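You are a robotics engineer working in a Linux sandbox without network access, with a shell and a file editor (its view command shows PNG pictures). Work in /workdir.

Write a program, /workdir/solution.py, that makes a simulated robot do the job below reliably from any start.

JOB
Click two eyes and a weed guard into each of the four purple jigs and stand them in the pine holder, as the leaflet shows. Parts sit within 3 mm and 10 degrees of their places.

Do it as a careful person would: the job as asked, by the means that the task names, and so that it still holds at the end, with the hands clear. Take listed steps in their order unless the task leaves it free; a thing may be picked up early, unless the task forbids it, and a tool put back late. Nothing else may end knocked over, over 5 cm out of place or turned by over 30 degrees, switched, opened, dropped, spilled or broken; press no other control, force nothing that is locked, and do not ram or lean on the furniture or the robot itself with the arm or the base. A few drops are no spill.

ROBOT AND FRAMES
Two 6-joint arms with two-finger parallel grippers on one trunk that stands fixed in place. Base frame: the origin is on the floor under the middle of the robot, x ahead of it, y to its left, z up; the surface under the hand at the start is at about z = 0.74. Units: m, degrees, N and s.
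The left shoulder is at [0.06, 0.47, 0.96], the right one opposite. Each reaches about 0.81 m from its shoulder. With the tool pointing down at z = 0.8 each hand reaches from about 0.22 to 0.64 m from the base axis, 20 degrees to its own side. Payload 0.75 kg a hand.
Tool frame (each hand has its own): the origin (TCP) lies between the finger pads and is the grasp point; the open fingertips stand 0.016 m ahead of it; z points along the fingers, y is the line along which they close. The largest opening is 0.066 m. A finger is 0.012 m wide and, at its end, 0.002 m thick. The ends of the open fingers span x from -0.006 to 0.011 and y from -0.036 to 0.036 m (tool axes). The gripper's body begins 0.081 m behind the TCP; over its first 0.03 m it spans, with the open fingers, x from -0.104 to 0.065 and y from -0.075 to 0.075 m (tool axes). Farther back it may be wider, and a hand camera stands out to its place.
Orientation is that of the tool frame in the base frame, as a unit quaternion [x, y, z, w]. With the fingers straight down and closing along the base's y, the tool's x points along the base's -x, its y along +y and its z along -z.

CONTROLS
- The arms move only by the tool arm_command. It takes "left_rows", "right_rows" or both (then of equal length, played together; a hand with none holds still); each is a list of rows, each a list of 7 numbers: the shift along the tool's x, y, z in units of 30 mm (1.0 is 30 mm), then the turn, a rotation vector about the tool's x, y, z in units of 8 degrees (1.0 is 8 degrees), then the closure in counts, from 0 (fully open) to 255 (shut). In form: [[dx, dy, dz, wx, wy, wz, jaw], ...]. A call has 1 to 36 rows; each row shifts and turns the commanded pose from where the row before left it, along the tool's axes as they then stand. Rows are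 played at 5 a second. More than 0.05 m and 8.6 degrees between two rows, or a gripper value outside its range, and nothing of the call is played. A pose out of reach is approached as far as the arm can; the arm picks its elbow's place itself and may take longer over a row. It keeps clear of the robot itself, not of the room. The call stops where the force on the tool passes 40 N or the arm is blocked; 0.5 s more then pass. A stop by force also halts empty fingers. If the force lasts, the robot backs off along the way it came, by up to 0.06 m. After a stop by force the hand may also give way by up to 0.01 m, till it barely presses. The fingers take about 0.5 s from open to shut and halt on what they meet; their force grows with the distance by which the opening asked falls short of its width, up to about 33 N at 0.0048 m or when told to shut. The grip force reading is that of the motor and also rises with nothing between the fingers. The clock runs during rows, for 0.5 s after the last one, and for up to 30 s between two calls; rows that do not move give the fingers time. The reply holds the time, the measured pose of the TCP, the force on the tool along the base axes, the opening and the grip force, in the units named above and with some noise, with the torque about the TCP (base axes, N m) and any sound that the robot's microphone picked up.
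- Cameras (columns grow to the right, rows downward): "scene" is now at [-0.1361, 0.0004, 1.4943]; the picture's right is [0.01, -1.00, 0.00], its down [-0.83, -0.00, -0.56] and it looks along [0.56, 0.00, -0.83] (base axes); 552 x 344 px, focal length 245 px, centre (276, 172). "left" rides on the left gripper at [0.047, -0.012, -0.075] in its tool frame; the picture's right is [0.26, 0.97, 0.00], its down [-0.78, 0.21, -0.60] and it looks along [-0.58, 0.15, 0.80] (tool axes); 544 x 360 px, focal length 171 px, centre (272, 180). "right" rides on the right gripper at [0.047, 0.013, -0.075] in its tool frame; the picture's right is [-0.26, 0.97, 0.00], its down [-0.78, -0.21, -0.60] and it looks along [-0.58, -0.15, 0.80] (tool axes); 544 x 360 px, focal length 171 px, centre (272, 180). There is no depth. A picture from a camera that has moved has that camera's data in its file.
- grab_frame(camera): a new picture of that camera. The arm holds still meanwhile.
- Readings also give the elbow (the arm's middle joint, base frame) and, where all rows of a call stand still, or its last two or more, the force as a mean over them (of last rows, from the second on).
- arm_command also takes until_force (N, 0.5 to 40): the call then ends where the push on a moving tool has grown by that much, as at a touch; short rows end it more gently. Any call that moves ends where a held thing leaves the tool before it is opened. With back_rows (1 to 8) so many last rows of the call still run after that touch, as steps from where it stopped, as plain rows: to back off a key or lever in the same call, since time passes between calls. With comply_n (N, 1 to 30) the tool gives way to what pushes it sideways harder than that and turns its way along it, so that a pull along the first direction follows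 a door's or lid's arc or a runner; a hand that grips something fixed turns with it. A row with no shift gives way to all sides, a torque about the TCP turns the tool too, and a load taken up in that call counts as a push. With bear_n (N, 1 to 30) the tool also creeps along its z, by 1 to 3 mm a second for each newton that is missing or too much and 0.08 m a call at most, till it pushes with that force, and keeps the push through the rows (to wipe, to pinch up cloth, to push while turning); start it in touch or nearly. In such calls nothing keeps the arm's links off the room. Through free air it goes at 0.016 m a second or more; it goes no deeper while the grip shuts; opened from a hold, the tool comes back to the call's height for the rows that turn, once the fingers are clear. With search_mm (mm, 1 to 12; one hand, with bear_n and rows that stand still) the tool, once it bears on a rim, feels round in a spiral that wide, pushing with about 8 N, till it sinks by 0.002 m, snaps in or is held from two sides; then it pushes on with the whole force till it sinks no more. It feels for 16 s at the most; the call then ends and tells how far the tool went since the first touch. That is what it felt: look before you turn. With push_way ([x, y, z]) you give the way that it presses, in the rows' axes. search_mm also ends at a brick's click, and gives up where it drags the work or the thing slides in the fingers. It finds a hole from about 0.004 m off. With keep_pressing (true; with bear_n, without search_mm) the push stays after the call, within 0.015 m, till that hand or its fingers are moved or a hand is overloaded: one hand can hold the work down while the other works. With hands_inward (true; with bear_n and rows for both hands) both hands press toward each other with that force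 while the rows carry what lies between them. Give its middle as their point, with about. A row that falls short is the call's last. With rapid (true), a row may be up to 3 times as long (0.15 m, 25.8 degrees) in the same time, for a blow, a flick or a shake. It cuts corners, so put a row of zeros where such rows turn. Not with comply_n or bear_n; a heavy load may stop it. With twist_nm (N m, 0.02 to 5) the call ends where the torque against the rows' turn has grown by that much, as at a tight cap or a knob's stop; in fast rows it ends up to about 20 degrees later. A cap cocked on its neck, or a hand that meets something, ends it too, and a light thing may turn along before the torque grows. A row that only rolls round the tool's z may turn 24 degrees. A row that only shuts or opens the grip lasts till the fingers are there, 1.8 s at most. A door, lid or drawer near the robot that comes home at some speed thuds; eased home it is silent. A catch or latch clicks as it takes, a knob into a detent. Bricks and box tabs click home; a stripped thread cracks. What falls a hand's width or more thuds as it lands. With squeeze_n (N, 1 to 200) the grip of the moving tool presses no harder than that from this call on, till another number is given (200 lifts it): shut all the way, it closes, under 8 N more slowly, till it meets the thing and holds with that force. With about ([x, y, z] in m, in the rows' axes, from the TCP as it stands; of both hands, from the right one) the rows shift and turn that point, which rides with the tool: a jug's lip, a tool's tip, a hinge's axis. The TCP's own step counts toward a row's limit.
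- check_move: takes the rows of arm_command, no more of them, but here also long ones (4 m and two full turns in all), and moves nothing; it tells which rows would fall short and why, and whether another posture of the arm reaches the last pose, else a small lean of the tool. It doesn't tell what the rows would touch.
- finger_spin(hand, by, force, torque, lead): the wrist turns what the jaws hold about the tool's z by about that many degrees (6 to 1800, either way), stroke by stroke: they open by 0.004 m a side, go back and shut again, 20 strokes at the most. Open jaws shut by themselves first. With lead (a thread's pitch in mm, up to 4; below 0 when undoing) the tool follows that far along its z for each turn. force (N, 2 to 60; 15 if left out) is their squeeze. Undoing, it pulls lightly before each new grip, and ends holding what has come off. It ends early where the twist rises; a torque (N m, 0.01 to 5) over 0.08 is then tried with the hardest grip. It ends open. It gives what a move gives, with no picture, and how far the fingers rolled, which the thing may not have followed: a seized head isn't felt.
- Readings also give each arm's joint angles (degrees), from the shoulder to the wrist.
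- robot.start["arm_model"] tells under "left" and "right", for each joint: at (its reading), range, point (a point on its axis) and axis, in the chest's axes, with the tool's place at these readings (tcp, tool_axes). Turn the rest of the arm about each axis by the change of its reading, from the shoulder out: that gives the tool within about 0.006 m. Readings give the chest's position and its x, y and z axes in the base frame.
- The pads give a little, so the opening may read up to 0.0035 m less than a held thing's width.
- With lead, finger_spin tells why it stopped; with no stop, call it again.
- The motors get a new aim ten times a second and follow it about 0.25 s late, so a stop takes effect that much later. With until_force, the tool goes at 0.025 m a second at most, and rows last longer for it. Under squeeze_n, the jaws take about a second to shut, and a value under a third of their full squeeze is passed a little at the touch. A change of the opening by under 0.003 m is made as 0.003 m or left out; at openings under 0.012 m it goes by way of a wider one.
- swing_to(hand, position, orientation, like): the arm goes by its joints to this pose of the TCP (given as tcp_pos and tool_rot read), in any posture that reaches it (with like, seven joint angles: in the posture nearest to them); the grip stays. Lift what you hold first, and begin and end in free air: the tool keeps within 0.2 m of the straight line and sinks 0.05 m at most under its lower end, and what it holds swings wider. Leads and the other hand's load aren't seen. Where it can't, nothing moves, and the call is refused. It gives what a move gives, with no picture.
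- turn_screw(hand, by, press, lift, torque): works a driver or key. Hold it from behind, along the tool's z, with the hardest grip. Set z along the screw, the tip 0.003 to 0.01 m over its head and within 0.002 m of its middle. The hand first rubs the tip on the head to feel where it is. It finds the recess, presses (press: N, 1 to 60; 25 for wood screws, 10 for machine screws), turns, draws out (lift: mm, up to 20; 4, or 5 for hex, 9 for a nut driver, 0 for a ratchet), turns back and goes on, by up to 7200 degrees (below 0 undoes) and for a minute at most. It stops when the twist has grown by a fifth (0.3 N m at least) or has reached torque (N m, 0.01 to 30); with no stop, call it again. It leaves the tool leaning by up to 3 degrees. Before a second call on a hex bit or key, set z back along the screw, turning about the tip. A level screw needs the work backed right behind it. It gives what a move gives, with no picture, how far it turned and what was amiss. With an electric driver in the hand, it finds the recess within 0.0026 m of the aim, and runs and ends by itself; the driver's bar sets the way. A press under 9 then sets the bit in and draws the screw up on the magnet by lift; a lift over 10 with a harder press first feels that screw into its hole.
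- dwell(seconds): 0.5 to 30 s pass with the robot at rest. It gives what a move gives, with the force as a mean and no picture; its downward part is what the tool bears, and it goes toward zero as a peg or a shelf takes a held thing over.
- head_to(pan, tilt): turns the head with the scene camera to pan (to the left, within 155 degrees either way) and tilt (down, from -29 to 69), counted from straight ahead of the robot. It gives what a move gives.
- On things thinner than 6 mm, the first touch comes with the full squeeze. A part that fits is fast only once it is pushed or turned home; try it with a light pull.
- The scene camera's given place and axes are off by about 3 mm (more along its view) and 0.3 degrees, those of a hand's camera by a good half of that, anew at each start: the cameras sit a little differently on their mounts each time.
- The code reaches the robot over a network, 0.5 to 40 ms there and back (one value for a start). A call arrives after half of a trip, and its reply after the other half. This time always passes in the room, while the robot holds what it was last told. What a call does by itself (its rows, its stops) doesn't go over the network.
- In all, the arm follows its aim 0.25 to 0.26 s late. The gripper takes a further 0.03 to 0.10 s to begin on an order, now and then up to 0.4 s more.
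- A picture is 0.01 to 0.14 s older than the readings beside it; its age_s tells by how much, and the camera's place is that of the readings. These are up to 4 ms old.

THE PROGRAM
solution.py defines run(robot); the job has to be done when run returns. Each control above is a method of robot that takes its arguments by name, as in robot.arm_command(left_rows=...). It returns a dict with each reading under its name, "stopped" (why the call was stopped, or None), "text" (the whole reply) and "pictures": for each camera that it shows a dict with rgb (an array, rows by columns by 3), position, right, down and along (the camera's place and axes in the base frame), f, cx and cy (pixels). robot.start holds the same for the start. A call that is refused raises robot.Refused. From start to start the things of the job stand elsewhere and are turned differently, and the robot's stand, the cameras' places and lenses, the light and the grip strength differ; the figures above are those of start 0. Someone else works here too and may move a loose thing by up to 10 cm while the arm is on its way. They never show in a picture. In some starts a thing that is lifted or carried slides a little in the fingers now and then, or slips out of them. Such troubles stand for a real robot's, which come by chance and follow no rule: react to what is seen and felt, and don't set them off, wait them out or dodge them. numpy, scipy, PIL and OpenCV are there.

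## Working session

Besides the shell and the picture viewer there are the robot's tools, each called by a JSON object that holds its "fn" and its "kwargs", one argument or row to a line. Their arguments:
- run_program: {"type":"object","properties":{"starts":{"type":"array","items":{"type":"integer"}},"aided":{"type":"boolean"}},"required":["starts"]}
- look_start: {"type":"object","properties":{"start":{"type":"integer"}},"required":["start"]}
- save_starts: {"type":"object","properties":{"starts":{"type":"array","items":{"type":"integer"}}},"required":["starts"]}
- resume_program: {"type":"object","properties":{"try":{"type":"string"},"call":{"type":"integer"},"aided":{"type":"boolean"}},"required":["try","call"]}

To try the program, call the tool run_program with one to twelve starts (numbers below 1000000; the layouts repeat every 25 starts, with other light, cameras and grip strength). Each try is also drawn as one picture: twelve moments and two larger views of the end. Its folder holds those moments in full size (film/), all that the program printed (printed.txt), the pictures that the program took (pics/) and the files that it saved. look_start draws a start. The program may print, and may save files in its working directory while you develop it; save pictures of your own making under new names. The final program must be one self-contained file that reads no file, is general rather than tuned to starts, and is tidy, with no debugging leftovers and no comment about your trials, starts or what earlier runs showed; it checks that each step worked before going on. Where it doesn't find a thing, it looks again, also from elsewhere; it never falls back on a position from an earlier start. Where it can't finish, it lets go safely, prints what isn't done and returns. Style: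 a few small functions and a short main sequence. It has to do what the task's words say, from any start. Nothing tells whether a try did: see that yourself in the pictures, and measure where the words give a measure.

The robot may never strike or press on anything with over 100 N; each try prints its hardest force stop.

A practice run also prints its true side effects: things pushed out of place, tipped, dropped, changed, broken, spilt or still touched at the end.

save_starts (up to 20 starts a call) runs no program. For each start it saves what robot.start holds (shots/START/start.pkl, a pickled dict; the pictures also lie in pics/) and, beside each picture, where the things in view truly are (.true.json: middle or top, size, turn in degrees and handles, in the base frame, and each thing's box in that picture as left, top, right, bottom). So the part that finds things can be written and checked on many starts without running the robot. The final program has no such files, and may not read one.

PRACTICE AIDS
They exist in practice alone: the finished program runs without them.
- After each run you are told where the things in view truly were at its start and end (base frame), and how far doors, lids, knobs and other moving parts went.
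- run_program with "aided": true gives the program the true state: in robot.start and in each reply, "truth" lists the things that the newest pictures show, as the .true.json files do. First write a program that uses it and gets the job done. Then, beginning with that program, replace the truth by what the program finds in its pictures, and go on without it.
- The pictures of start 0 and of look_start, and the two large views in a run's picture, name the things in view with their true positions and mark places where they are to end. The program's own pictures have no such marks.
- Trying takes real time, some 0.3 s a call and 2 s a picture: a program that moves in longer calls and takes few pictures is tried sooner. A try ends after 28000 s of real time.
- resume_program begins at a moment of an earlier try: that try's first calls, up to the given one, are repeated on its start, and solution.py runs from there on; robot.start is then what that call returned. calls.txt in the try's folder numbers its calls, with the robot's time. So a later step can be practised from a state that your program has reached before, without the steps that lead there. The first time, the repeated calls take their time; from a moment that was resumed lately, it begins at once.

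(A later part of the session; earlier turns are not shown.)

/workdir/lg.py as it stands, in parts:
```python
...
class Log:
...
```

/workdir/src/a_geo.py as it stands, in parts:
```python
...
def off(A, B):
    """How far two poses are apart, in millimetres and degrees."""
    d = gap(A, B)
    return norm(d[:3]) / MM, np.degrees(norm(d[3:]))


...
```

```bash
cd /workdir && cat src/e_survey.py src/f_rig.py src/z_main.py tail.py mk.py
```

```text
# ---------------------------------------------------------------- the table from above

CELL = 4
GRID = np.stack(np.meshgrid(np.arange(200, 850, CELL), np.arange(-650, 700, CELL), indexing="ij"), -1) * MM
# Plans are boxes (x0, x1, y0, y1) with a weight for finding pine there; later ones cover earlier.
HOLDER_PLAN = ([(-162, 162, -74, 74, -1), (-145, 145, -57, 57, 1)]
               + [(x - 11, x + 11, -44, -10, -3) for x in POCKETS])
BOARD_PLAN = [(-88, 163, -116, 116, -1), (-72, 147, -100, 100, 1), (-68, -52, -55, 55, -3)]


def top_view(view, height):
    """The colours over GRID at this height, as multiples of the table's grey."""
    top = sample(view.rgb, view.pixels(np.insert(GRID, 2, height, -1))) + 1
    middle = top[(np.abs(GRID - [0.5, 0]) < [0.15, 0.45]).all(-1)]
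    chroma = np.ptp(middle, axis=1) / middle.sum(1)
    return np.moveaxis(top / np.median(middle[chroma < np.percentile(chroma, 40)], 0), 2, 0)


def match_plan(view, plan, height):
    """Where on the table a pine thing with this plan lies."""
    r, g, b = top_view(view, height)
    pine = np.prod(np.clip([12 * (g - b) / (r + g + b), 10 * (g / r - 0.7), 4 * (r - 0.85)], 0, 1), 0)
    cells = np.stack(np.mgrid[-52:53, -52:53], -1) * CELL
    best = Sighting(None, -np.inf)
    for yaw in range(0, 360, 2):
        x, y = np.moveaxis(cells @ turn(Z, rad(yaw))[:2, :2], 2, 0)
        weights = np.zeros(x.shape, np.float32)
        for x0, x1, y0, y1, weight in plan:
            weights[(x > x0) & (x < x1) & (y > y0) & (y < y1)] = weight
        fit = cv2.filter2D(pine, -1, weights, borderType=cv2.BORDER_CONSTANT) / (weights > 0).sum()
        if fit.max() > best.score:
            place = GRID.reshape(-1, 2)[fit.argmax()]
            best = Sighting(pose([*place, height]) @ spin(Z, yaw), fit.max())
    return best


def purple_spots(view, height):
    """The places of the jigs' heads."""
    r, g, b = top_view(view, height)
    purple = cv2.GaussianBlur(b + 0.3 * r - 1.3 * g, (0, 0), 1.5)
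    peaks = (purple == cv2.dilate(purple, np.ones((9, 9)))) & (purple > max(0.15, 0.45 * purple.max()))
    return [np.r_[place, height] for place in GRID[peaks]]


# ---------------------------------------------------------------- the workplace

CLEARANCE = 0.025
BASES = np.array([[0.06, y, 0.9, 0.11] for y in (-0.47, 0.47)])


class Rig:
    """The robot, and what is known of the things on the table."""

    def __init__(self, robot):
        self.robot, self.readings, self.heard = robot, dict(robot.start), ""
        self.holder = self.board = None
        self.eyes, self.guards = dict(enumerate(EYE_SPOTS)), dict(enumerate(GUARD_SPOTS))
        self.standing = []
        self.dice = np.random.default_rng(0)
        self.arms = self.left, self.right = Arm(self, "left"), Arm(self, "right")

    def call(self, control, **arguments):
        reply = getattr(self.robot, control)(**arguments)
        self.readings.update(reply)
        self.heard += "".join(row for row in reply["text"].splitlines() if row.startswith("heard"))
        return reply

    def other(self, arm):
        return self.right if arm is self.left else self.left

    def overview(self):
        for arm in self.arms:
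            self.park(arm)
        picture = self.call("grab_frame", camera="scene")["pictures"]["scene"]
        return View(picture, camera_pose(picture))

    def survey(self):
        view = self.overview()
        holder, board = match_plan(view, HOLDER_PLAN, 0.758), match_plan(view, BOARD_PLAN, 0.75)
        if min(holder.score, board.score) < 0.45:
            raise Trouble("the holder or the parts board is not in sight")
        self.holder, self.board = holder.pose, board.pose
        self.holder[2, 3], self.board[2, 3] = HOLDER_HEIGHT, BOARD_HEIGHT
        taken = np.reshape([(self.holder @ BERTHS[k])[:3, 3] for k in self.standing], (-1, 3))
        self.lying = [place for place in purple_spots(view, 0.768)
                      if (norm(taken - place, axis=1) > 0.04).all()]

    def room(self, body, *others):
        """How far balls stay from the table, the things on it, the leaflet behind and others."""
        x, _, z, r = body.reshape(-1, 4).T
        obstacles, back = [BASES, *others], 1.0
        if self.holder is not None:
            obstacles += [balls(self.board @ spot, GUARD_BALLS) for spot in self.guards.values()]
            obstacles += [balls(self.holder @ BERTHS[k], DONE_BALLS) for k in self.standing]
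            back = max(apply(self.holder, HOLDER[0].cloud)[:, 0].max(), self.board[0, 3] + 0.13)
        heights = np.minimum(z - np.where(x - r < 0.2, 0.84, 0.765), 0.59 * (z - 0.74) + 0.81 * (back - x))
        return min((heights - r).min(), distance(body, np.vstack(obstacles)))

    def route(self, arm, goal):
        """A free path through joint space, or None."""
        other = self.other(arm)
        obstacle = other.body(other.q, other.load)
        ends = np.array([arm.q, goal])
        need = min(CLEARANCE, self.room(arm.body(ends, arm.load), obstacle) - 0.004)
        drawn_in = [ends + share * (REST - ends) * [1, 1, 1, 0, 0, 0] for share in (0.2, 0.4, 0.7, 1)]
        random = [ends + self.dice.normal(size=(2, 6)) * rad(size) for size in range(8, 68) for _ in range(3)]
        for vias in [[]] + drawn_in + random:
            stops = [arm.q, *np.clip(np.reshape(vias, (-1, 6)), *EASY_LIMITS), goal]
            path = np.vstack([np.linspace(a, b, int(norm((b - a) * [2, 2, 2, 1, 1, 1]) / rad(7)) + 2)[1:]
                              for a, b in zip(stops, stops[1:])])
            if self.room(arm.body(path, arm.load), obstacle) > need:
                return path
        return None

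    def travel(self, arm, goal, together=False):
        """Go to joint angles. The other arm makes way, unless the two are to work together."""
        other = self.other(arm)
        crowded = distance(arm.body(goal, arm.load), other.body(other.q, other.load)) < 0.03
        path = self.route(arm, goal) if together or not crowded else None
        if path is None and not together:
            self.park(other)
            path = self.route(arm, goal)
        if path is None:
            raise Trouble(f"there is no free way for the {arm.name} arm")
        arm.engaged = False
        arm.follow(path)

    def park(self, arm):
        if np.abs(arm.q - REST).max() > rad(3):
            self.travel(arm, REST, together=True)
# ---------------------------------------------------------------- the job

PATIENCE = 12


def pass_toward(rig, arm, grip):
    """Pass the jig to the other hand, as the next step to this arm having it in this grip."""
    other = rig.other(arm)
    if arm.load:
        return take_over(rig, other, NECK_GRIP)
    held = other.load
    hand = balls(inv(held.pose), hand_balls(other.opening))
    if held.grip.name.endswith("eye") and clear_of(grip, hand) < 0.004:
        grip = guard_grip(SEATS["guard"], -155 * np.sign(inv(held.pose)[1, 3]), 20)
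    elif held.grip.name == "guard":
        grip = NECK_GRIP
    take_over(rig, arm, grip)


def advance(rig):
    """Take the next step of the job."""
    left, right = rig.arms
    jig = next((arm.load for arm in rig.arms if arm.load and arm.load.name == "jig"), None)
    if jig is None:
        return fetch_jig(rig, left)
    place = next((place for place in SEATS if place not in jig.fitted), None)
    if place is None:
        grip, arm, berth = plan_standing(rig)
        if arm.load and jig.grip is grip:
            stand(rig, arm, berth)
        else:
            pass_toward(rig, arm, grip)
    elif left.load is None or place not in ("guard", jig.grip.name):
        pass_toward(rig, left, head_grip(place))
    elif right.load is None:
        fetch_part(rig, right, place.split()[-1])
    else:
        fit(rig, right, place)


def recover(rig):
    """Get the hands free after a step that failed, and look at the table anew."""
    for arm in rig.arms:
        if arm.has_lost_load:
            note("LOST", arm.name, arm.load.name)
            arm.load = None
            raise RuntimeError("lost")
    for arm in rig.arms:
        if arm.engaged:
            arm.engaged = False
            lifts = arm.load and arm.load.name == "jig"
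            arm.move(shift(z=50) @ arm.tool if lifts else arm.tool @ shift(z=-50), pace=8)
    rig.survey()


def run(robot):
    rig, troubles, upset = Rig(robot), 0, False
    while len(rig.standing) < len(BERTHS) and troubles < PATIENCE:
        try:
            if upset:
                recover(rig)
            upset = False
            advance(rig)
        except (Trouble, robot.Refused) as trouble:
            print("Trying again:", trouble)
            troubles, upset = troubles + 1, True
    for arm in rig.arms:
        rig.park(arm)
    print(len(rig.standing), "jigs stand in the holder")

# ======== development logging ========
import pickle as _pk, traceback as _tb
np.set_printoptions(linewidth=220,suppress=True,precision=1)
_LOG=[]; _CL={}; _ST=dict(n=0,depth=0,last=None,tag='',rig=None)
def note(*a): _LOG.append(dict(kind='note',n=_ST['n'],tag=_ST['tag'],text=' '.join('%.2f'%x if isinstance(x,float) else str(x) for x in a)))
def _pack(parts):
    out=[]
    for p in parts:
        k=hash(p.cloud.round(5).tobytes()); _CL.setdefault(k,p.cloud.astype(np.float32)); out.append((k,p.tint,p.role))
    return out
def _call(self,control,**kw):
    r=_call0(self,control,**kw); _ST['n']+=1; _ST['rig']=self
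    e=dict(kind='call',n=_ST['n'],control=control,tag=_ST['tag'],r={k:v for k,v in r.items() if k not in('pictures','text')},extra=[x for x in r['text'].splitlines() if not x.startswith(('left','right','chest','time','head '))])
    if control=='grab_frame': _ST['last']=(_ST['n'],kw['camera']); e['pic']={k:v for k,v in r['pictures'][kw['camera']].items() if k!='rgb'}
    _LOG.append(e); return r
_call0=Rig.call; Rig.call=_call
def _wrapv(name):
    f=getattr(View,name)
    def g(self,parts,T,*a,**k):
        _ST['depth']+=1
        try: s=f(self,parts,T,*a,**k)
        finally: _ST['depth']-=1
        if not _ST['depth']:
            rig=_ST['rig']; h=_ST['last'][1]
            _LOG.append(dict(kind=name,n=_ST['last'][0],hand=h,tag=_ST['tag'],mount=self.mount,screens=[(None,x[1].astype(np.float32),x[2],x[3]) for x in self.screens],parts=_pack(parts),T0=T,T=s.pose,score=s.score,args=a,kw=k,tool=getattr(rig,h).tool if h!='scene' else None,fn=_tb.extract_stack(limit=2)[0].name))
        return s
    setattr(View,name,g)
_wrapv('track'); _wrapv('search')
def _wrapf(name):
    f=globals()[name]
    def g(*a,**k):
        old=_ST['tag']; _ST['tag']=name+':'+','.join(x if isinstance(x,str) else x.name for x in a if isinstance(x,(str,Arm))); n0=_ST['n']; note('begin')
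        try: return f(*a,**k)
        except Exception as e: note('EXC',repr(e)); print('EXC in',_ST['tag'],_ST['n'],repr(e)[:150]); raise
        finally: _ST['tag']=old
    globals()[name]=g
for _n in ('fetch_jig','fetch_part','take_over','fit','stand'):
    if _n in globals(): _wrapf(_n)
_run0=run
def run(robot):
    try: _run0(robot)
    except Exception: print(_tb.format_exc()[-700:])
    finally: _pk.dump((_LOG,_CL),open('log.pkl','wb')); print('calls',_ST['n'])
def probe(target,goal,over,left):
    if not 2<over<4 or left>2.5: return ()
    import copy
    t=copy.copy(target); keep=t.arm.load.pose; t.arm.load.inspect=lambda v:None
    v=t.look(); del t.arm.load.inspect
    s=v.track(t.shape,inv(t.arm.tool)@t.pose,4,1,(8,6,5,4,3,2,2))
    return (s.score,(gap(pose(),inv(s.pose@goal)@keep)[:3]/MM).round(1))
import glob,sys
s=''.join(open(f).read() for f in sorted(glob.glob('/workdir/src/[a-y]_*.py')))
main=open(sys.argv[1] if len(sys.argv)>1 and sys.argv[1]!='final' else '/workdir/src/z_main.py').read()
if 'final' in sys.argv:
    import re
    s=re.sub(r'^ *note\(.*\n','',s+main,flags=re.M)
else: s+=main+open('/workdir/tail.py').read()
compile(s,'solution.py','exec'); open('/workdir/solution.py','w').write(s); print(len(s.splitlines()),'lines')
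```

```bash
cd /workdir && cat src/g_skills.py
```

```text
# ---------------------------------------------------------------- grips and sight

Grip = namedtuple("Grip", "name pose opening width")
STAND_OFF = 70


def grasp(point, way, camera_side, depth):
    """The tool pose that points along way and has point between its pads, depth past the TCP."""
    return pose(np.multiply(point, MM)) @ facing(way, camera_side) @ shift(-PAD_X, 0, -depth)


def head_grip(free, lean=0):
    """By the top and bottom of the head, from the side that leaves this eye's cheek free."""
    way = SEATS[free][:3, 2]
    return Grip(free, spin(X, lean) @ grasp([-1.5, 0, 0], way, -X, 9.5), 38, 22.3)


def guard_grip(frame, around, lean):
    """Across a guard, leaning from its axis toward the camera's side."""
    return Grip("guard", frame @ spin(Z, around) @ shift(z=20) @ spin(Y, lean) @ grasp([0, 0, 0], -Z, X, 10), 18, 4.5)


NECK_GRIP = Grip("neck", grasp([26.5, 0, -2.9], turn(Y, rad(-12)) @ Z, -X, 10), 24, 7)


class Load:
    """A thing in a hand, with its pose in the tool's frame."""

    def __init__(self, name, grip, in_hand, fitted):
        self.name, self.grip, self.fitted = name, grip, fitted
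        self.pose = in_hand

    @property
    def shape(self):
        return {"eye": EYE, "guard": GUARD + GUARD_STEM}.get(self.name) or jig_shape(self.fitted)

    @property
    def balls(self):
        if self.name == "jig":
            return DONE_BALLS if "guard" in self.fitted else JIG_BALLS
        return GUARD_BALLS if self.name == "guard" else np.array([[0, 0, 0, 7]])

    def inspect(self, view):
        """Follow the thing in the fingers; it may have slid."""
        doubt = {"jig": (2, 4), "eye": ([1.5, 0.3, 0.1], 2), "guard": ([1.5, 0.3, 0.8], 1)}[self.name]
        seen = view.track(self.shape, self.pose, *doubt)
        if seen.score > max(0.4, view.score(self.shape, self.pose) + 0.04):
            self.pose = seen.pose


class Target:
    """A thing that one hand watches and moves toward; its pose is as that arm reckons."""

    def __init__(self, arm, shape, guesses):
        self.arm, self.shape, arm.engaged = arm, shape, True
        self.find(guesses)

    def look(self):
        view, load = self.arm.look(), self.arm.load
        if load:
            load.inspect(view)
            view.screens += [view.silhouette(part) for part in placed(load.pose, load.shape, "screen")]
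        self.view, self.seen_from = view, self.arm.tool
        return view

    def find(self, guesses):
        view = self.look()
        seen = view.search(self.shape, [inv(self.arm.tool) @ guess for guess in guesses])
        if seen.score < 0.45:
            raise Trouble("a thing is not where it was expected")
        self.pose = self.arm.tool @ seen.pose
        self.first_axes = self.pose[:3, :3]

    def update(self):
        mm, degrees = off(self.seen_from, self.arm.tool)
        last, prior = inv(self.arm.tool) @ [self.pose, pose(self.pose[:3, 3], self.first_axes)]
        seen = self.look().track(self.shape, last, 0.8 + 0.08 * mm + 0.1 * degrees, 1, prior=prior)
        if seen.score < 0.4:
            return self.find([self.pose])
        self.pose = self.arm.tool @ seen.pose

    @property
    def in_hand(self):
        return self.arm.load.pose if self.arm.load else pose()

    def error(self, goal):
        """Where the hand, or its load if it has one, is from a pose in the thing's frame."""
        return gap(pose(), inv(self.pose @ goal) @ self.arm.tool @ self.in_hand)

    def align(self, goal, within, tries=6):
        """Bring the hand, or its load, to a pose in the thing's frame; z matters least."""
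        for _ in range(tries):
            wanted = self.pose @ goal
            if norm(self.error(goal)[3:]) < rad(1):
                wanted[:3, :3] = (self.arm.tool @ self.in_hand)[:3, :3]
            self.arm.settle(wanted @ inv(self.in_hand), max(within, 0.8), 2)
            self.update()
            error = self.error(goal)
            mm = norm(error[:3] * [1, 1, 0.5]) / MM
            note("align", (error[:3] / MM).round(1), np.degrees(error[3:]).round(1))
            if mm < within and norm(error[3:]) < rad(1.5 + within):
                break
        if mm > 1.5 + 2 * within:
            raise Trouble("the hand does not get to its mark")


def nearby(T, arm):
    """Guesses around a pose: nearer to the hand's camera and farther, and turned as it sees them."""
    way = unit(T[:3, 3] - (arm.tool @ arm.mount)[:3, 3])
    return [step(T, np.r_[way * mm * MM, way * rad(degrees)]) for mm in (0, -14, 14) for degrees in (0, -7, 7)]


def cheapest(costs, check):
    """The index of the lowest finite cost that passes the check."""
    for index in np.argsort(costs)[:500]:
        if np.isfinite(costs[index]) and check(index):
            return index
    raise Trouble("no posture reaches there")


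# ---------------------------------------------------------------- picking up

def go_over(rig, arm, tools, costs):
    """Travel to a stand-off for the handiest of several tool poses; returns its index."""
    near, far = arm.joints(tools), arm.joints(tools @ shift(z=-STAND_OFF))
    best = cheapest(costs + strain(near) + strain(far), lambda i: True)
    rig.travel(arm, far[best])
    return best


def go_over_grips(rig, arm, thing, options):
    """The same for pairs of a grip on a thing and a cost; returns the grip."""
    grips, costs = zip(*options)
    return grips[go_over(rig, arm, thing @ np.array([grip.pose for grip in grips]), np.array(costs))]


def close_on(target, grip, name, fitted=None):
    """Close in on a thing along the fingers and grip it."""
    arm = target.arm
    for back in (40, 14):
        target.align(grip.pose @ shift(z=-back), back / 7)
    target.align(grip.pose, 0.8)
    in_hand = inv(arm.tool) @ target.pose
    arm.grip(0)
    arm.observe(0.005)
    note("width", arm.opening)
    if abs(arm.opening - grip.width) > 2:
        let_go(arm, grip)
        raise Trouble(f"the grip on the {name} failed")
    centred = shift(y=-(in_hand @ grip.pose @ shift(PAD_X, 0, 10))[1, 3] / MM) @ in_hand
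    arm.load = Load(name, grip, centred, fitted)


def let_go(arm, grip):
    arm.load, arm.engaged = None, True
    arm.grip(grip.opening)
    arm.observe(0.01)
    arm.move(arm.tool @ shift(z=-20), pace=8)
    arm.move(arm.tool @ shift(z=20 - STAND_OFF))
    arm.engaged = False


def lift(arm):
    arm.move(shift(z=12) @ arm.tool, pace=4)
    arm.move(shift(z=50) @ arm.tool)
    arm.engaged = False
    arm.load.inspect(arm.look())


def fetch_jig(rig, arm):
    rig.survey()
    if not rig.lying:
        raise Trouble("no loose jig is in sight")
    place = min(rig.lying, key=lambda p: p[0])
    arm.grip(38)
    leans = np.arange(0, 40, 10)
    above = pose(place) @ facing(Z, arm.shoulder - place) @ spin(Y, leans)
    go_over(rig, arm, above @ grasp([0, 0, 0], -Z, X, 35), leans / 100)
    lying = [pose([*place[:2], 0.7645]) @ spin(Z, yaw) @ spin(X, -90) for yaw in range(0, 360, 15)]
    target = Target(arm, jig_shape(()), lying)
    grip = go_over_grips(rig, arm, target.pose, [(head_grip("left eye", lean), abs(lean) / 15)
                                                 for lean in (0, -5, 5, -10, 10)])
    target.find(nearby(target.pose, arm))
    close_on(target, grip, "jig", set())
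    lift(arm)


def fetch_part(rig, arm, name):
    stock = rig.guards if name == "guard" else rig.eyes
    key = min(stock)
    if name == "guard":
        options = [(guard_grip(pose(), 180 + yaw, lean), abs(yaw) / 200 + lean / 40)
                   for yaw in range(-45, 46, 15) for lean in (20, 30, 45)]
    else:
        options = [(Grip("rim", spin(Z, yaw) @ grasp([0, 0, 0], -Z, X, FINGERTIP + 0.5), 24, 11.5), cost)
                   for yaw, cost in ((180, 0), (0, 1))]
    arm.grip(options[0][0].opening)
    grip = go_over_grips(rig, arm, rig.board @ stock[key], options)
    shape = placed(inv(stock[key]), board_shape(rig.eyes.values(), rig.guards.values()))
    close_on(Target(arm, shape, nearby(rig.board @ stock[key], arm)), grip, name)
    del stock[key]
    lift(arm)


# ---------------------------------------------------------------- work with both hands

def meet(rig, worker, goal):
    """Present the held jig so that the other hand can come to goal, a tool pose on the jig."""
    holder, count = rig.other(worker), 30000
    jig = holder.load
    middle = np.array([rig.holder[0, 3] - 0.04, 0, 0.88])
    places = middle + rig.dice.uniform([-0.06, -0.12, 0], [0.06, 0.12, 0.14], (count, 3))
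    poses = pose(places, Rotation.from_quat(rig.dice.normal(size=(count, 4))).as_matrix())
    tools = {holder: poses @ inv(jig.pose), worker: poses @ goal}
    near = {arm: arm.joints(T) for arm, T in tools.items()}
    far = {arm: arm.joints(T @ shift(z=-STAND_OFF)) for arm, T in tools.items()}
    looks_up = (tools[worker] @ worker.mount)[:, 2, 2]
    costs = (sum(strain(near[arm]) + strain(far[arm]) + 0.05 * norm(near[arm] - arm.q, axis=1) for arm in tools)
             + 3 * np.maximum(looks_up + 0.5, 0) + 3 * norm(places - middle, axis=1)
             + 6 * np.maximum(rad(65) - near[worker][:, 2], 0))

    def free(i):
        return all(rig.room(arm.body(np.array([near[arm][i], far[arm][i]]), arm.load)) > 0.03 for arm in tools)

    best = cheapest(costs, free)
    rig.travel(holder, near[holder][best])
    jig.inspect(holder.look())
    rig.travel(worker, far[worker][best], together=True)
    shape = jig.shape + placed(inv(jig.pose), fingers(holder.opening), "screen")
    return Target(worker, shape, nearby(holder.tool @ jig.pose, worker))


def take_over(rig, taker, grip):
    """The other hand passes the jig to this one."""
    giver = rig.other(taker)
    taker.grip(grip.opening)
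    close_on(meet(rig, taker, grip.pose), grip, "jig", giver.load.fitted)
    let_go(giver, giver.load.grip)
    taker.observe(0.01)
    taker.engaged = False
    taker.load.inspect(taker.look())


def push(rig, arm, seat, height, target, goal):
    """Push a part along its stem from this height over its seat; True once it has clicked."""
    holder = rig.other(arm)
    start = arm.tool
    way = -(start @ arm.load.pose)[:3, 2]

    def apart():
        return (holder.measured @ holder.load.pose @ seat - arm.measured @ arm.load.pose)[:3, 3] @ way / MM

    first, rig.heard = apart(), ""
    for depth in height + np.r_[-3:13:3, 16:60:4]:
        arm.move(pose(way * depth * MM) @ start, pace=2, pressing=True)
        left = height + apart() - first
        force = norm(rig.readings[arm.name + "_ft_force"])
        note("push", depth, left, force, rig.heard)
        note("probe", *probe(target, goal, depth - height, left))
        if "snap" in rig.heard or force > 34 or (depth > height + 2 and left > (3.2 if arm.load.name == "guard" else 1.5)):
            break
    clicked = "snap" in rig.heard
    arm.move(pose(way * (height - left + 1 if clicked else -2) * MM) @ start, pace=4, pressing=clicked)
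    holder.observe(0.02)
    return clicked


def fit(rig, arm, place):
    """Click the part in this hand into the jig in the other hand."""
    jig, seat = rig.other(arm).load, SEATS[place]
    if place == "guard":
        seat = seat @ spin(Z, -155 * np.sign(inv(jig.pose)[1, 3]))
    camera = (inv(arm.load.pose) @ arm.mount)[:3, 3]
    across = inv(facing(Z, camera))
    target = meet(rig, arm, seat @ across @ inv(arm.load.pose))
    for height in (40, 20):
        target.align(seat @ shift(z=height) @ across, height / 10)
    for x, y in ((0, 0), (1.3, 0), (-1.3, 0), (0, 0), (2.6, 0), (-2.6, 0), (0, 1.5), (0, -1.5)):
        target.align(seat @ shift(x, y, STEM + 3) @ across, 0.7)
        if push(rig, arm, seat, target.error(seat @ across)[2] / MM, target, seat @ across):
            jig.fitted.add(place)
            return let_go(arm, arm.load.grip)
    raise Trouble(f"the {place} does not click in")


# ---------------------------------------------------------------- standing a jig in the holder

def clear_of(grip, obstacles):
    """How far the open hand stays from balls in the jig's frame on its way to a grip."""
    tools = np.array([grip.pose @ shift(z=-back) for back in (0, 15, 30, 50)])
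    return distance(balls(tools, hand_balls(grip.opening)), obstacles)


STANDING_GRIPS = [grip for around in range(0, 360, 10) for lean in range(-45, 121, 5)
                  for grip in [guard_grip(SEATS["guard"], around, lean)]
                  if clear_of(grip, balls(pose(), JIG_BALLS[2:])) > 0.001]


def plan_berth(rig, arm, berth, earlier):
    """The cost of the handiest grip with which this arm fills a berth after earlier ones, and that grip."""
    grips = np.array([grip.pose for grip in STANDING_GRIPS])
    tools = rig.holder @ BERTHS[berth] @ grips
    postures = arm.joints(np.stack([tools, shift(z=50) @ tools, tools @ shift(z=-STAND_OFF)], 1))
    head_hidden = np.clip(grips[:, :3, 0] @ SEATS["guard"][:3, 2] + 0.3, 0, 0.4)
    in_hand = np.array([arm.load is not None and arm.load.grip is grip for grip in STANDING_GRIPS])
    costs = strain(postures).mean(1) + 0.5 * (1 + tools[:, 2, 2]) + head_hidden + 0.3 * ~in_hand
    neighbours = [balls(rig.holder @ BERTHS[k], DONE_BALLS) for k in earlier]
    best = cheapest(costs, lambda i: rig.room(arm.body(postures[i], None), *neighbours) > 0.008)
    return costs[best], STANDING_GRIPS[best]


def plan_standing(rig):
    """The grip, the arm and the berth for the next jig, such that the later ones get in as well."""
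    free = set(range(len(BERTHS))) - set(rig.standing)

    @cache
    def fill(berth, earlier):
        options = [(100, None, None)]
        for arm in rig.arms:
            with suppress(Trouble):
                options.append((*plan_berth(rig, arm, berth, earlier), arm))
        return min(options, key=lambda option: option[0])

    order = min(permutations(free), key=lambda order: sum(
        fill(berth, frozenset(order[:k]))[0] ** 2 * (1 + 0.01 * k) for k, berth in enumerate(order)))
    _, grip, arm = fill(order[0], frozenset())
    if grip is None:
        raise Trouble("no free pocket is within reach")
    return grip, arm, order[0]


def misplacement(target, shape):
    """The pose of the jig in the watched berth, and how far it is off across the line of sight."""
    berth = inv(target.arm.tool) @ target.pose
    seen = target.view.track(shape, berth, 3, 6)
    marks = np.array([[0, 0, 0], [54, 0, -3]]) * MM
    wanted, found = (target.view.rays(apply(T, marks)) for T in (berth, seen.pose))
    mm = norm(np.cross(unit(wanted), found), axis=1).max() / MM
    note("stands", seen.score, mm, off(berth, seen.pose)[1])
    return target.arm.tool @ seen.pose, seen.score > 0.5 and mm < 2.4 and off(berth, seen.pose)[1] < 8


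def stand(rig, arm, berth):
    jig, place = arm.load, rig.holder @ BERTHS[berth]
    rig.travel(arm, arm.joints(shift(z=50) @ place @ inv(jig.pose)))
    shape = HOLDER + [part for k in rig.standing for part in placed(BERTHS[k], jig.shape, "screen")]
    target = Target(arm, placed(inv(BERTHS[berth]), shape), nearby(place, arm))
    target.align(shift(z=24), 3)
    target.align(shift(z=9), 0.7)
    arm.move(target.pose @ shift(z=-1.5) @ inv(jig.pose), pace=2)
    target.update()
    note("down", (target.error(pose())[:3] / MM).round(1))
    let_go(arm, jig.grip)
    target.shape = target.shape + placed(pose(), jig.shape, "screen")
    target.update()
    found, good = misplacement(target, jig.shape)
    if not good:
        close_on(Target(arm, jig.shape, nearby(found, arm)), jig.grip, "jig", jig.fitted)
        lift(arm)
        raise Trouble("the jig did not stand right")
    rig.standing.append(berth)
```

```bash
cd /workdir && cat dev.py lg.py sm.py pp.py t4.py fake.py ed.py; ls runs | tail -20
```

```text
import glob,pickle,sys,json,time
for _f in sorted(glob.glob('/workdir/src/[a-y]_*.py')): exec(compile(open(_f).read(),_f,'exec'))
np.set_printoptions(linewidth=220,suppress=True,precision=2)
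def fmt(T): return '%s %s'%((T[:3,3]*1e3).round(1),np.degrees(Rotation.from_matrix(T[:3,:3]).as_rotvec()).round(1))
def shot(s): return pickle.load(open(f'/workdir/shots/{s}/start.pkl','rb'))
def rpose(r,h): return pose(r[h+'_tcp_pos'],Rotation.from_quat(r[h+'_tool_rot']).as_matrix())
def draw(rgb,sets=(),crop=None,scale=3,gamma=.7):
    im=np.clip(255*(np.clip(rgb,0,255)/255.)**gamma,0,255).astype(np.uint8)
    x0,y0,x1,y1=crop or (0,0,im.shape[1],im.shape[0])
    im=cv2.resize(im[y0:y1,x0:x1],None,fx=scale,fy=scale,interpolation=cv2.INTER_CUBIC)
    for uv,c in zip(sets,[(0,255,0),(255,0,0),(0,200,255),(255,255,0),(255,0,255),(255,255,255)]*5):
        for u in np.reshape(uv,(-1,2)):
            if np.abs(u).max()<3000: cv2.circle(im,tuple(np.round(((u-[x0,y0]+.5)*scale-.5)*16).astype(int).tolist()),13,c,-1,cv2.LINE_AA,4)
    return im
def overlay(v,items,crop=None,scale=3,text='',rgb=None):
    g=[];b=[]
    for parts,T in items:
        e=v.edges(parts,T); o,s=v.measure(e,2); ok=(np.abs(o)<.9)&(s>8); g.append(e.pixels[ok]); b.append(e.pixels[~ok])
    im=draw(v.rgb if rgb is None else rgb,[np.vstack(g),np.vstack(b)] if g else [],crop,scale)
    cv2.putText(im,text,(3,14),0,.45,(255,255,0),1); return im
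def around(v,T,w=140,h=140):
    c=v.pixels(T[:3,3]); x0=int(np.clip(c[0]-w/2,0,544-w)); y0=int(np.clip(c[1]-h/2,0,360-h)); return x0,y0,x0+w,y0+h
def sheet(ims,cols=2,out='/workdir/pics/a.png'):
    ims=list(ims)
    while len(ims)%cols: ims.append(np.zeros_like(ims[0]))
    cv2.imwrite(out,np.vstack([np.hstack(ims[i:i+cols]) for i in range(0,len(ims),cols)])[...,::-1])
from dev import *
import os
class Log:
    def __init__(s,run=''):
        if run and os.path.isdir('/workdir/runs/'+run): run='/workdir/runs/'+run
        s.dir=sorted(glob.glob('/workdir/runs/*%s*'%run if 'start' in run else '/workdir/runs/%s*'%run))[-1] if not os.path.isdir(run) else run
        s.log,s.cl=pickle.load(open(s.dir+'/log.pkl','rb'))
        s.calls={e['n']:e for e in s.log if e['kind']=='call'}
        s.looks=[e for e in s.log if e['kind'] in('track','search')]
        fs=[f for f in sorted(glob.glob(s.dir+'/pics/*.png'),key=lambda f:int(os.path.basename(f).split('_')[0]))]
        g=[e for e in s.calls.values() if e['control']=='grab_frame']
        s.files=dict(zip([e['n'] for e in g],fs[-len(g):])) if g else {}
    def rgb(s,n): return cv2.imread(s.files[n])[...,::-1]
    def parts(s,e): return [Part(s.cl[k].astype(float),t,r) for k,t,r in e['parts']]
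    def view(s,e):
        v=View(dict(s.calls[e['n']]['pic'],rgb=s.rgb(e['n'])),e['mount']); v.screens=e['screens']; return v
    def ov(s,e,w=140,h=140,scale=2.5,full=False):
        v=s.view(e); return overlay(v,[(s.parts(e),e['T'])],None if full else around(v,e['T'],w,h),scale,'%d %s %.2f'%(e['n'],e['tag'][:16],e['score']),s.rgb(e['n']))
    def show(s,a=0,b=1e9,only=None):
        for e in s.log:
            if not a<=e['n']<=b: continue
            if e['kind']=='note': print(e['n'],e['tag'],e['text'])
            elif e['kind']=='call':
                if e['extra'] not in ([],['taken']): print(e['n'],e['extra'])
            elif only is None or e['fn'] in only:
                d=gap(e['T0'] if e['kind']=='track' else e['T0'][0],e['T']); print(e['n'],' ',e['hand'][0],e['fn'][:4],'%.2f'%e['score'],(d[:3]*1e3).round(1),np.degrees(d[3:]).round().astype(int),(e['T'][:3,3]*1e3).round(1))
np.set_printoptions(linewidth=220,suppress=True,precision=1)
# compact per-step summary of a run
from lg import *
def summary(run,only=None):
    l=Log(run); seg=[]
    for e in l.log:
        if e['kind']=='note' and e['text']=='begin': seg.append(dict(tag=e['tag'],n=e['n'],al=0,notes=[],sc=[],push=[],ins=[]))
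        elif not seg: continue
        elif e['kind']=='note':
            t=e['text']
            if t.startswith('align'): seg[-1]['al']+=1; seg[-1]['last']=t[6:]; seg[-1]['p']=0
            elif t.strip()=='probe': pass
            elif t.startswith('push'):
                w=t.split(); 
                if not seg[-1].get('p'): seg[-1]['push'].append('')
                seg[-1]['p']=1; seg[-1]['push'][-1]='d%.0f l%.1f f%.0f%s'%(float(w[1]),float(w[2]),float(w[3]),'*' if 'snap' in t else '')
            else: seg[-1]['notes'].append(t[:90])
        elif e['kind']=='call':
            x=[y for y in e['extra'] if y!='taken' and 'snap' not in y]
            if x: seg[-1]['notes'].append('%d:%s'%(e['n'],x))
        elif e['fn']=='inspect': seg[-1]['ins'].append(e['score'])
        else: seg[-1]['sc'].append(e['score'])
    for s in seg:
        if only is None or only(s): print(s['n'],s['tag'],'al%d'%s['al'],'sc%.2f'%min(s['sc'] or [9]),'in%.2f'%min(s['ins'] or [9]),'|'.join(s['push']),' '.join(s['notes']))
    return l
if __name__=='__main__':
    for r in sys.argv[1:]: print(r); summary(r)
from lg import *
for r in sys.argv[1:]:
    l=Log(r); row=''; last=''
    for e in l.log:
        if e['kind']!='note': continue
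        t=e['text']
        if t.startswith('push'):
            w=t.split()
            if not row: row='%s %4d %-6s %s '%(r[4:],e['n'],e['tag'][10:16],last)
            row+=' %.0f:%.1f/%.0f%s'%(float(w[1]),float(w[2]),float(w[3]),'*' if 'snap' in t else '')
        elif t.startswith('probe'): row+=t[5:]
        else:
            if row: print(row); row=''
            if t.startswith('align'): last=t[6:].split(']')[0]+']'
    if row: print(row)
from fake import *
exec(open('src/z_main.py').read())
print(len(STANDING_GRIPS)); key={id(g):i for i,g in enumerate(STANDING_GRIPS)}
rig.guards={}
for s,lay in enumerate(LAY):
    h=lay['holder']; rig.holder=pose([*h['centre'][:2],.764])@spin(Z,h['yaw']); rig.standing=[]; out=[]
    for _ in range(4):
        try: g,a,b=plan_standing(rig)
        except Trouble as e: out.append(str(e)); break
        c=plan_berth(rig,a,b,())[0]; T=rig.holder@BERTHS[b]@g.pose; G=inv(SEATS['guard'])@g.pose
        hg=head_grip('right eye'); cl=clear_of(g,balls(hg.pose,hand_balls(22)))
        out.append('%d%s %.1f t%2.0f l%3.0f a%4.0f %s'%(b,a.name[0],c,np.degrees(np.arccos(-T[2,2])),np.degrees(np.arctan2(-G[2,0],-G[2,2])),np.degrees(np.arctan2(-G[0,1],G[1,1])),'!' if cl<.004 and a is R else ' ')); rig.standing.append(b)
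    print('%2d'%s,' | '.join(out))
# planner dry run without vision
from dev import *
from lay2 import LAY
class Robot:
    def __init__(s,k): s.start=shot(k)
    def swing_to(s,**k): return dict(text='',stopped=None)
    def arm_command(s,**k): s.rows=getattr(s,'rows',0)+len(list(k.values())[0]); return dict(text='',stopped=None)
    def grab_frame(s,camera): return dict(text='',pictures=s.start['pictures'])
Arm.observe=lambda s,l=0:None
rig=Rig(Robot(0)); L,R=rig.arms
print(fmt(gap(L.tool,L.measured)[None]*np.ones((4,1))) if 0 else off(L.tool,L.measured))
rig.survey(); print(rig.robot.rows,fmt(L.tool))
def sub(f,a,b):
    f='/workdir/src/'+f if not f.startswith('/') else f
    s=open(f).read(); assert s.count(a)==1,(f,a,s.count(a)); open(f,'w').write(s.replace(a,b))
def fn(f,name,new):
    """replace a top-level def/class or method by name"""
    import re
    f='/workdir/src/'+f; s=open(f).read()
    m=re.search(r'^( *)(def|class) '+name+r'\b.*?(?=\n\n+(?:(?!\1 )[ ]*[^ \n])|\Z)',s,flags=re.M|re.S); assert m,name
    s=s[:m.start()]+new.strip('\n')+(s[m.end():] or '\n\n\n'); open(f,'w').write(s)
019_start0
020_start0
021_start0
022_start0
023_start0
024_start2
025_start2
026_start2
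026_start21
026_start4
027_start25
027_start26
027_start28
027_start29
027_start31
027_start32
027_start35
027_start38
027_start46
027_start47
```

```bash
cd /workdir && ls start0/pics runs/027_start47 runs/027_start47/film; cat lay2.py; head -c 1800 start0/pics/*true* 2>/dev/null; ls shots | head -40; cat /tmp/s47.txt | tail -12; nproc; free -g
```

```text
runs/027_start47:
calls.txt
film
film.png
log.pkl
pics
printed.txt
solution.py

runs/027_start47/film:
00_0s.png
01_34s.png
02_63s.png
03_97s.png
04_144s.png
05_205s.png
06_260s.png
07_361s.png
08_478s.png
09_627s.png
10_702s.png
11_800s.png

start0/pics:
000_left.json
000_left.png
000_right.json
000_right.png
000_scene.json
000_scene.png
import json,glob,numpy as np
np.set_printoptions(linewidth=200,suppress=True,precision=2)
LAY=[]
for s in range(25):
    T=[]
    for f in glob.glob(f'/workdir/shots/{s}/pics/*.true.json'):
        for x in json.load(open(f))['things']:
            if not any(x['name']==y['name'] and x['centre']==y['centre'] for y in T): T.append(x)
    g=lambda n:[x for x in T if n in x['name']]
    h=g('holder')[0]; a=np.radians(h['yaw']); R=np.array([[np.cos(a),-np.sin(a)],[np.sin(a),np.cos(a)]])
    P=np.array([[x,-27.2] for x in (-105,-35,35,105)])*1e-3@R.T+h['centre'][:2]
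    d=lambda X,y:np.linalg.norm(np.array(X if len(X) else [[.06,y]])[:,:2]-[.06,y],axis=1)
    J=[np.array(j['centre'][:2])-.034*np.array([np.cos(np.radians(j['yaw'])),np.sin(np.radians(j['yaw']))]) for j in g('musky')]
    LAY.append(dict(holder=h,P=P,jigs=g('musky'),eyes=g('stem'),guards=g('weed'),all=T))
    if __name__=='__main__': print(s,'yaw %4.0f'%h['yaw'],'L',d(P,.47),'R',d(P,-.47),'eye %d %.2f'%(len(g('stem')),d([e['centre'] for e in g('stem')],-.47).max()),'guard %.2f'%d([e['centre'] for e in g('weed')],-.47).max(),'jig %.2f %.2f'%(d(J,.47).min(),d(J,.47).max()),[x['centre'][:2] for x in g('leaf')])
0
1
10
11
12
13
14
15
16
17
18
19
2
20
21
22
23
24
3
4
5
6
7
8
9
310 take_over:right al5 sc0.71 in0.73  width 4.30
333 stand:right al6 sc0.08 in0.62  down [ 1.6 -0.7  1.7] stands 0.82 1.53 0.59
361 fetch_jig:left al4 sc0.86 in0.80  width 22.70
382 fetch_part:right,eye al3 sc0.92 in0.76  width 11.60
396 fit:right,left eye al4 sc0.84 in0.74 d33 l-2.1 f24* probe 0.84 [ 0.8 -0.8 -1.1]
425 take_over:right al5 sc0.78 in0.83  width 7.30
449 take_over:left al7 sc0.78 in0.77  width 22.40
480 fetch_part:right,eye al4 sc0.92 in0.84  width 11.60
497 fit:right,right eye al6 sc0.79 in0.73 d33 l-2.5 f23* probe 0.92 [0.8 0.3 0.7]
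531 fetch_part:right,guard al8 sc0.91 in0.79  width 4.60
561 fit:right,guard al8 sc0.77 in0.64 d25 l-1.4 f11* probe 0.85 [-0.   0.5 -0.1]
597 take_over:right al0 sc9.00 in9.00  600:['heard: thud', 'stopped in row 21 (left hand): the held thing left the tool; the commanded pose is now the measured one'] EXC Trouble('the left arm was stopped: stopped in row 21 (left hand): the held thing left  LOST left jig
2
               total        used        free      shared  buff/cache   available
Mem:               3           0           3           0           0           3
Swap:              0           0           0
```

View /workdir/start0/pics/000_scene.png

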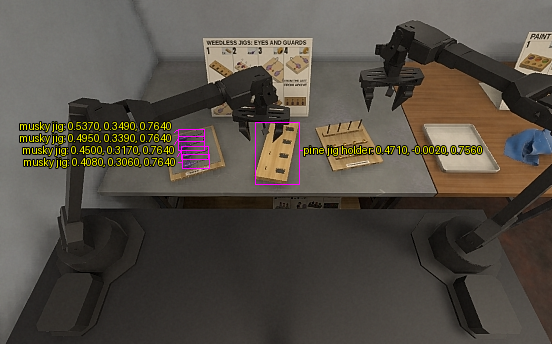

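View /workdir/runs/027_start47/film.png

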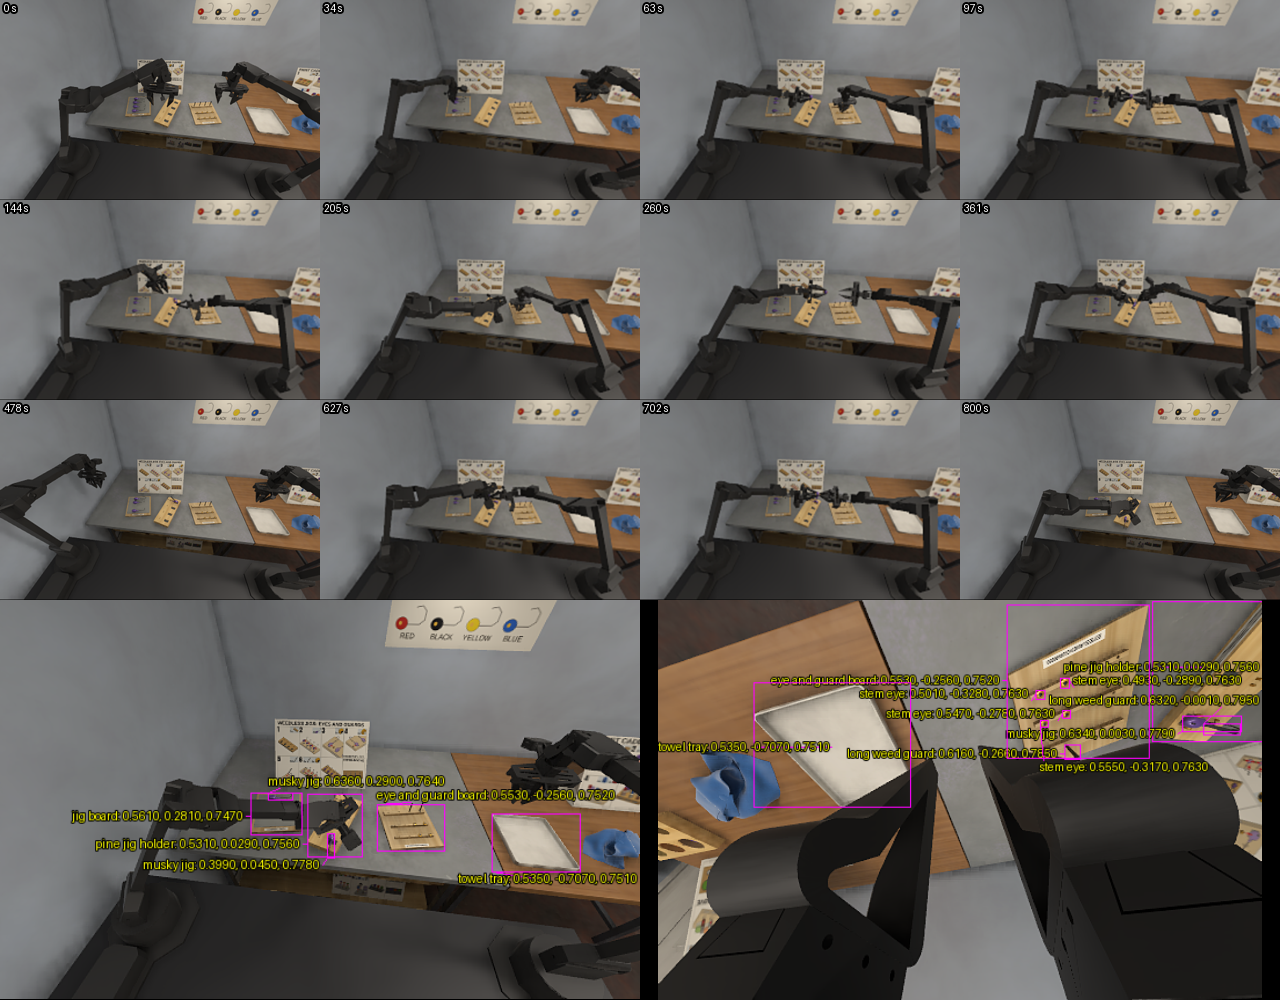

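```bash
cd /workdir && tail -8 runs/027_start47/calls.txt | cut -c1-200; python - <<'E'
from lg import *
l=Log('027_start47')
for n in range(590,604):
    if n in l.calls:
        e=l.calls[n]; r=e['r']; print(n,e['control'],r.get('time'),r.get('left_tcp_pos'),r.get('left_width'),r.get('left_grip_force'),r.get('left_tool_rot'),e['extra'])
E
for s in 25 26 28 29 31 32 35 38 46 47; do echo $s $(wc -l < runs/027_start$s/calls.txt) $(tail -1 runs/027_start$s/calls.txt | cut -c1-80); done
```

```text
595 784.0 s arm_command
596 785.7 s arm_command
597 787.5 s arm_command
598 789.0 s arm_command
599 793.4 s arm_command
600 798.6 s arm_command
601 799.3 s swing_to
602 800.1 s swing_to
590 arm_command 776.7 [0.4627, -0.0135, 0.9145] 0.0224 33.1 [0.384, 0.713, -0.533, 0.245] []
591 arm_command 778.1 [0.4633, -0.0128, 0.9141] 0.0224 33.4 [0.384, 0.713, -0.532, 0.246] []
592 arm_command 779.4 [0.4645, -0.0115, 0.913] 0.0224 33.0 [0.384, 0.715, -0.531, 0.245] []
593 arm_command 780.7 [0.4651, -0.0106, 0.9121] 0.0224 32.9 [0.382, 0.716, -0.53, 0.245] ['heard: snap']
594 arm_command 782.5 [0.4612, -0.0149, 0.9136] 0.0224 32.9 [0.382, 0.714, -0.534, 0.244] []
595 arm_command 784.0 [0.4611, -0.015, 0.9139] 0.0224 33.3 [0.383, 0.713, -0.534, 0.244] []
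596 arm_command 785.7 [0.461, -0.0151, 0.9141] 0.0224 33.4 [0.383, 0.713, -0.534, 0.244] []
597 arm_command 787.5 [0.4611, -0.0154, 0.9144] 0.0224 32.9 [0.383, 0.713, -0.534, 0.244] []
598 arm_command 789.0 [0.461, -0.0155, 0.9146] 0.0224 33.1 [0.383, 0.713, -0.534, 0.245] []
599 arm_command 793.4 [0.4609, -0.0157, 0.915] 0.0224 33.1 [0.383, 0.713, -0.534, 0.245] []
600 arm_command 798.6 [0.4292, 0.0295, 0.8863] 0.0 25.8 [0.893, 0.32, 0.285, 0.135] ['heard: thud', 'stopped in row 21 (left hand): the held thing left the tool; the commanded pose is now the measured one']
601 swing_to 799.3 [0.4289, 0.0298, 0.8863] 0.0 25.7 [0.894, 0.319, 0.284, 0.134] []
602 swing_to 800.1 [0.429, 0.0296, 0.8865] 0.0 26.2 [0.894, 0.32, 0.284, 0.135] []
25 1580 1580 1960.7 s arm_command
26 11576 11576 14051.2 s arm_command
28 1170 1170 1588.9 s arm_command
29 1347 1347 1822.9 s arm_command
31 19253 19253 26174.6 s arm_command
32 333 333 589.9 s arm_command
35 1499 1499 1953.0 s arm_command
38 1286 1286 1675.9 s arm_command
46 1159 1159 1621.9 s arm_command
47 602 602 800.1 s swing_to
```

```bash
cd /workdir && cat > /tmp/sl.py <<'E'
import sys; sys.path.insert(0,'/workdir')
from lg import *
for r in sys.argv[1:]:
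    l=Log(r); out=[]; n=0
    for e in l.looks:
        if e['fn']=='inspect' and e['n']<2500:
            n+=1
            mm,deg=off(e['T0'],e['T'])
            if (mm>1.8 or deg>4) and e['score']>.5 or e['score']<.45: out.append('%d %s %s %.1f/%.0f s%.2f'%(e['n'],e['hand'][0],e['tag'][:12],mm,deg,e['score']))
    print(r,n,len(out),' | '.join(out[:14]))
    del l
E
python /tmp/sl.py 027_start{25,28,29,32,35,38,46,47,26,31}
```

```text
027_start25 230 13 253 l take_over:ri 0.2/6 s0.85 | 285 r take_over:ri 1.1/9 s0.81 | 311 l take_over:le 0.5/11 s0.78 | 331 r take_over:ri 1.2/5 s0.73 | 333 r stand:right 0.5/7 s0.83 | 383 l fetch_jig:le 1.9/1 s0.86 | 447 l take_over:ri 2.5/1 s0.81 | 709 r take_over:le 3.6/6 s0.67 | 941 r take_over:le 1.9/3 s0.68 | 1104 r take_over:le 1.8/4 s0.78 | 1136 l take_over:ri 1.3/8 s0.65 | 1505 l take_over:le 2.4/11 s0.72 | 1570 l stand:left 1.1/5 s0.72
027_start28 175 6 45 l fit:right,le 2.6/1 s0.71 | 422 r take_over:le 0.5/7 s0.69 | 593 l take_over:le 1.9/1 s0.65 | 901 l take_over:le 2.1/1 s0.67 | 1024 r take_over:le 1.3/5 s0.70 | 1151 r take_over:ri 3.0/3 s0.76
027_start29 209 20 80 l take_over:ri 1.8/1 s0.86 | 115 r take_over:le 3.0/6 s0.74 | 374 l take_over:le 2.2/1 s0.67 | 377 l stand:left 5.0/2 s0.68 | 379 l stand:left 1.9/1 s0.55 | 382 l stand:left 2.2/2 s0.62 | 489 r take_over:ri 2.2/5 s0.76 | 678 l stand:left 4.7/2 s0.67 | 681 l stand:left 2.1/1 s0.69 | 686 l stand:left 2.2/1 s0.67 | 689 l stand:left 1.8/1 s0.67 | 695 l stand:left 2.0/1 s0.61 | 817 r take_over:ri 1.6/5 s0.76 | 1010 l take_over:le 1.9/2 s0.73
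027_start32 50 2 91 r take_over:le 2.1/3 s0.66 | 201 r fit:right,gu 2.0/2 s0.57
027_start35 230 16 108 r take_over:le 0.8/6 s0.65 | 616 r take_over:ri 2.6/6 s0.26 | 618 r stand:right 1.5/8 s0.29 | 620 r stand:right 0.3/7 s0.25 | 623 r stand:right 0.7/7 s0.28 | 626 r stand:right 0.4/7 s0.22 | 629 r stand:right 1.1/6 s0.28 | 632 r stand:right 1.2/2 s0.23 | 635 r stand:right 1.7/1 s0.18 | 638 r stand:right 0.9/1 s0.21 | 640 r stand:right 1.0/2 s0.27 | 1042 l fit:right,gu 2.7/6 s0.66 | 1076 r take_over:ri 0.6/5 s0.57 | 1080 r take_over:le 1.0/5 s0.64
027_start38 183 3 471 r fit:right,gu 1.9/2 s0.54 | 554 r take_over:le 0.6/4 s0.78 | 1015 r take_over:le 1.8/1 s0.66
027_start46 171 13 42 l fit:right,le 4.3/1 s0.82 | 258 r take_over:ri 1.8/9 s0.65 | 371 l fit:right,le 2.3/4 s0.85 | 418 r take_over:le 0.9/4 s0.67 | 448 l fit:right,ri 2.3/2 s0.82 | 548 r take_over:ri 0.8/8 s0.70 | 681 r take_over:le 2.4/9 s0.61 | 825 r take_over:ri 1.1/8 s0.64 | 828 r take_over:le 0.5/6 s0.60 | 911 r fit:right,le 3.8/1 s0.82 | 965 r take_over:ri 1.1/6 s0.74 | 968 r take_over:le 0.3/5 s0.62 | 1109 r take_over:ri 0.5/5 s0.71
027_start47 79 2 400 r fit:right,le 2.6/1 s0.74 | 429 l take_over:ri 4.0/2 s0.89
027_start26 215 48 291 l take_over:ri 0.3/5 s0.64 | 382 l take_over:le 0.7/8 s0.67 | 385 l take_over:ri 0.3/5 s0.69 | 439 l take_over:le 1.2/11 s0.73 | 490 l take_over:le 1.0/10 s0.72 | 605 l take_over:ri 0.3/9 s0.71 | 665 l take_over:le 0.2/7 s0.56 | 669 l take_over:ri 1.9/7 s0.62 | 731 l take_over:le 0.3/6 s0.59 | 734 l take_over:ri 1.6/4 s0.64 | 817 l take_over:le 0.5/8 s0.57 | 820 l take_over:ri 0.6/5 s0.61 | 871 l take_over:le 0.5/7 s0.61 | 874 l take_over:ri 0.4/8 s0.52Traceback (most recent call last):
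  File "/tmp/sl.py", line 4, in <module>
    l=Log(r); out=[]; n=0
  File "/workdir/lg.py", line 7, in __init__
    s.log,s.cl=pickle.load(open(s.dir+'/log.pkl','rb'))
                           ~~~~^^^^^^^^^^^^^^^^^^^^^^^
FileNotFoundError: [Errno 2] No such file or directory: '/workdir/runs/027_start31/log.pkl'
```

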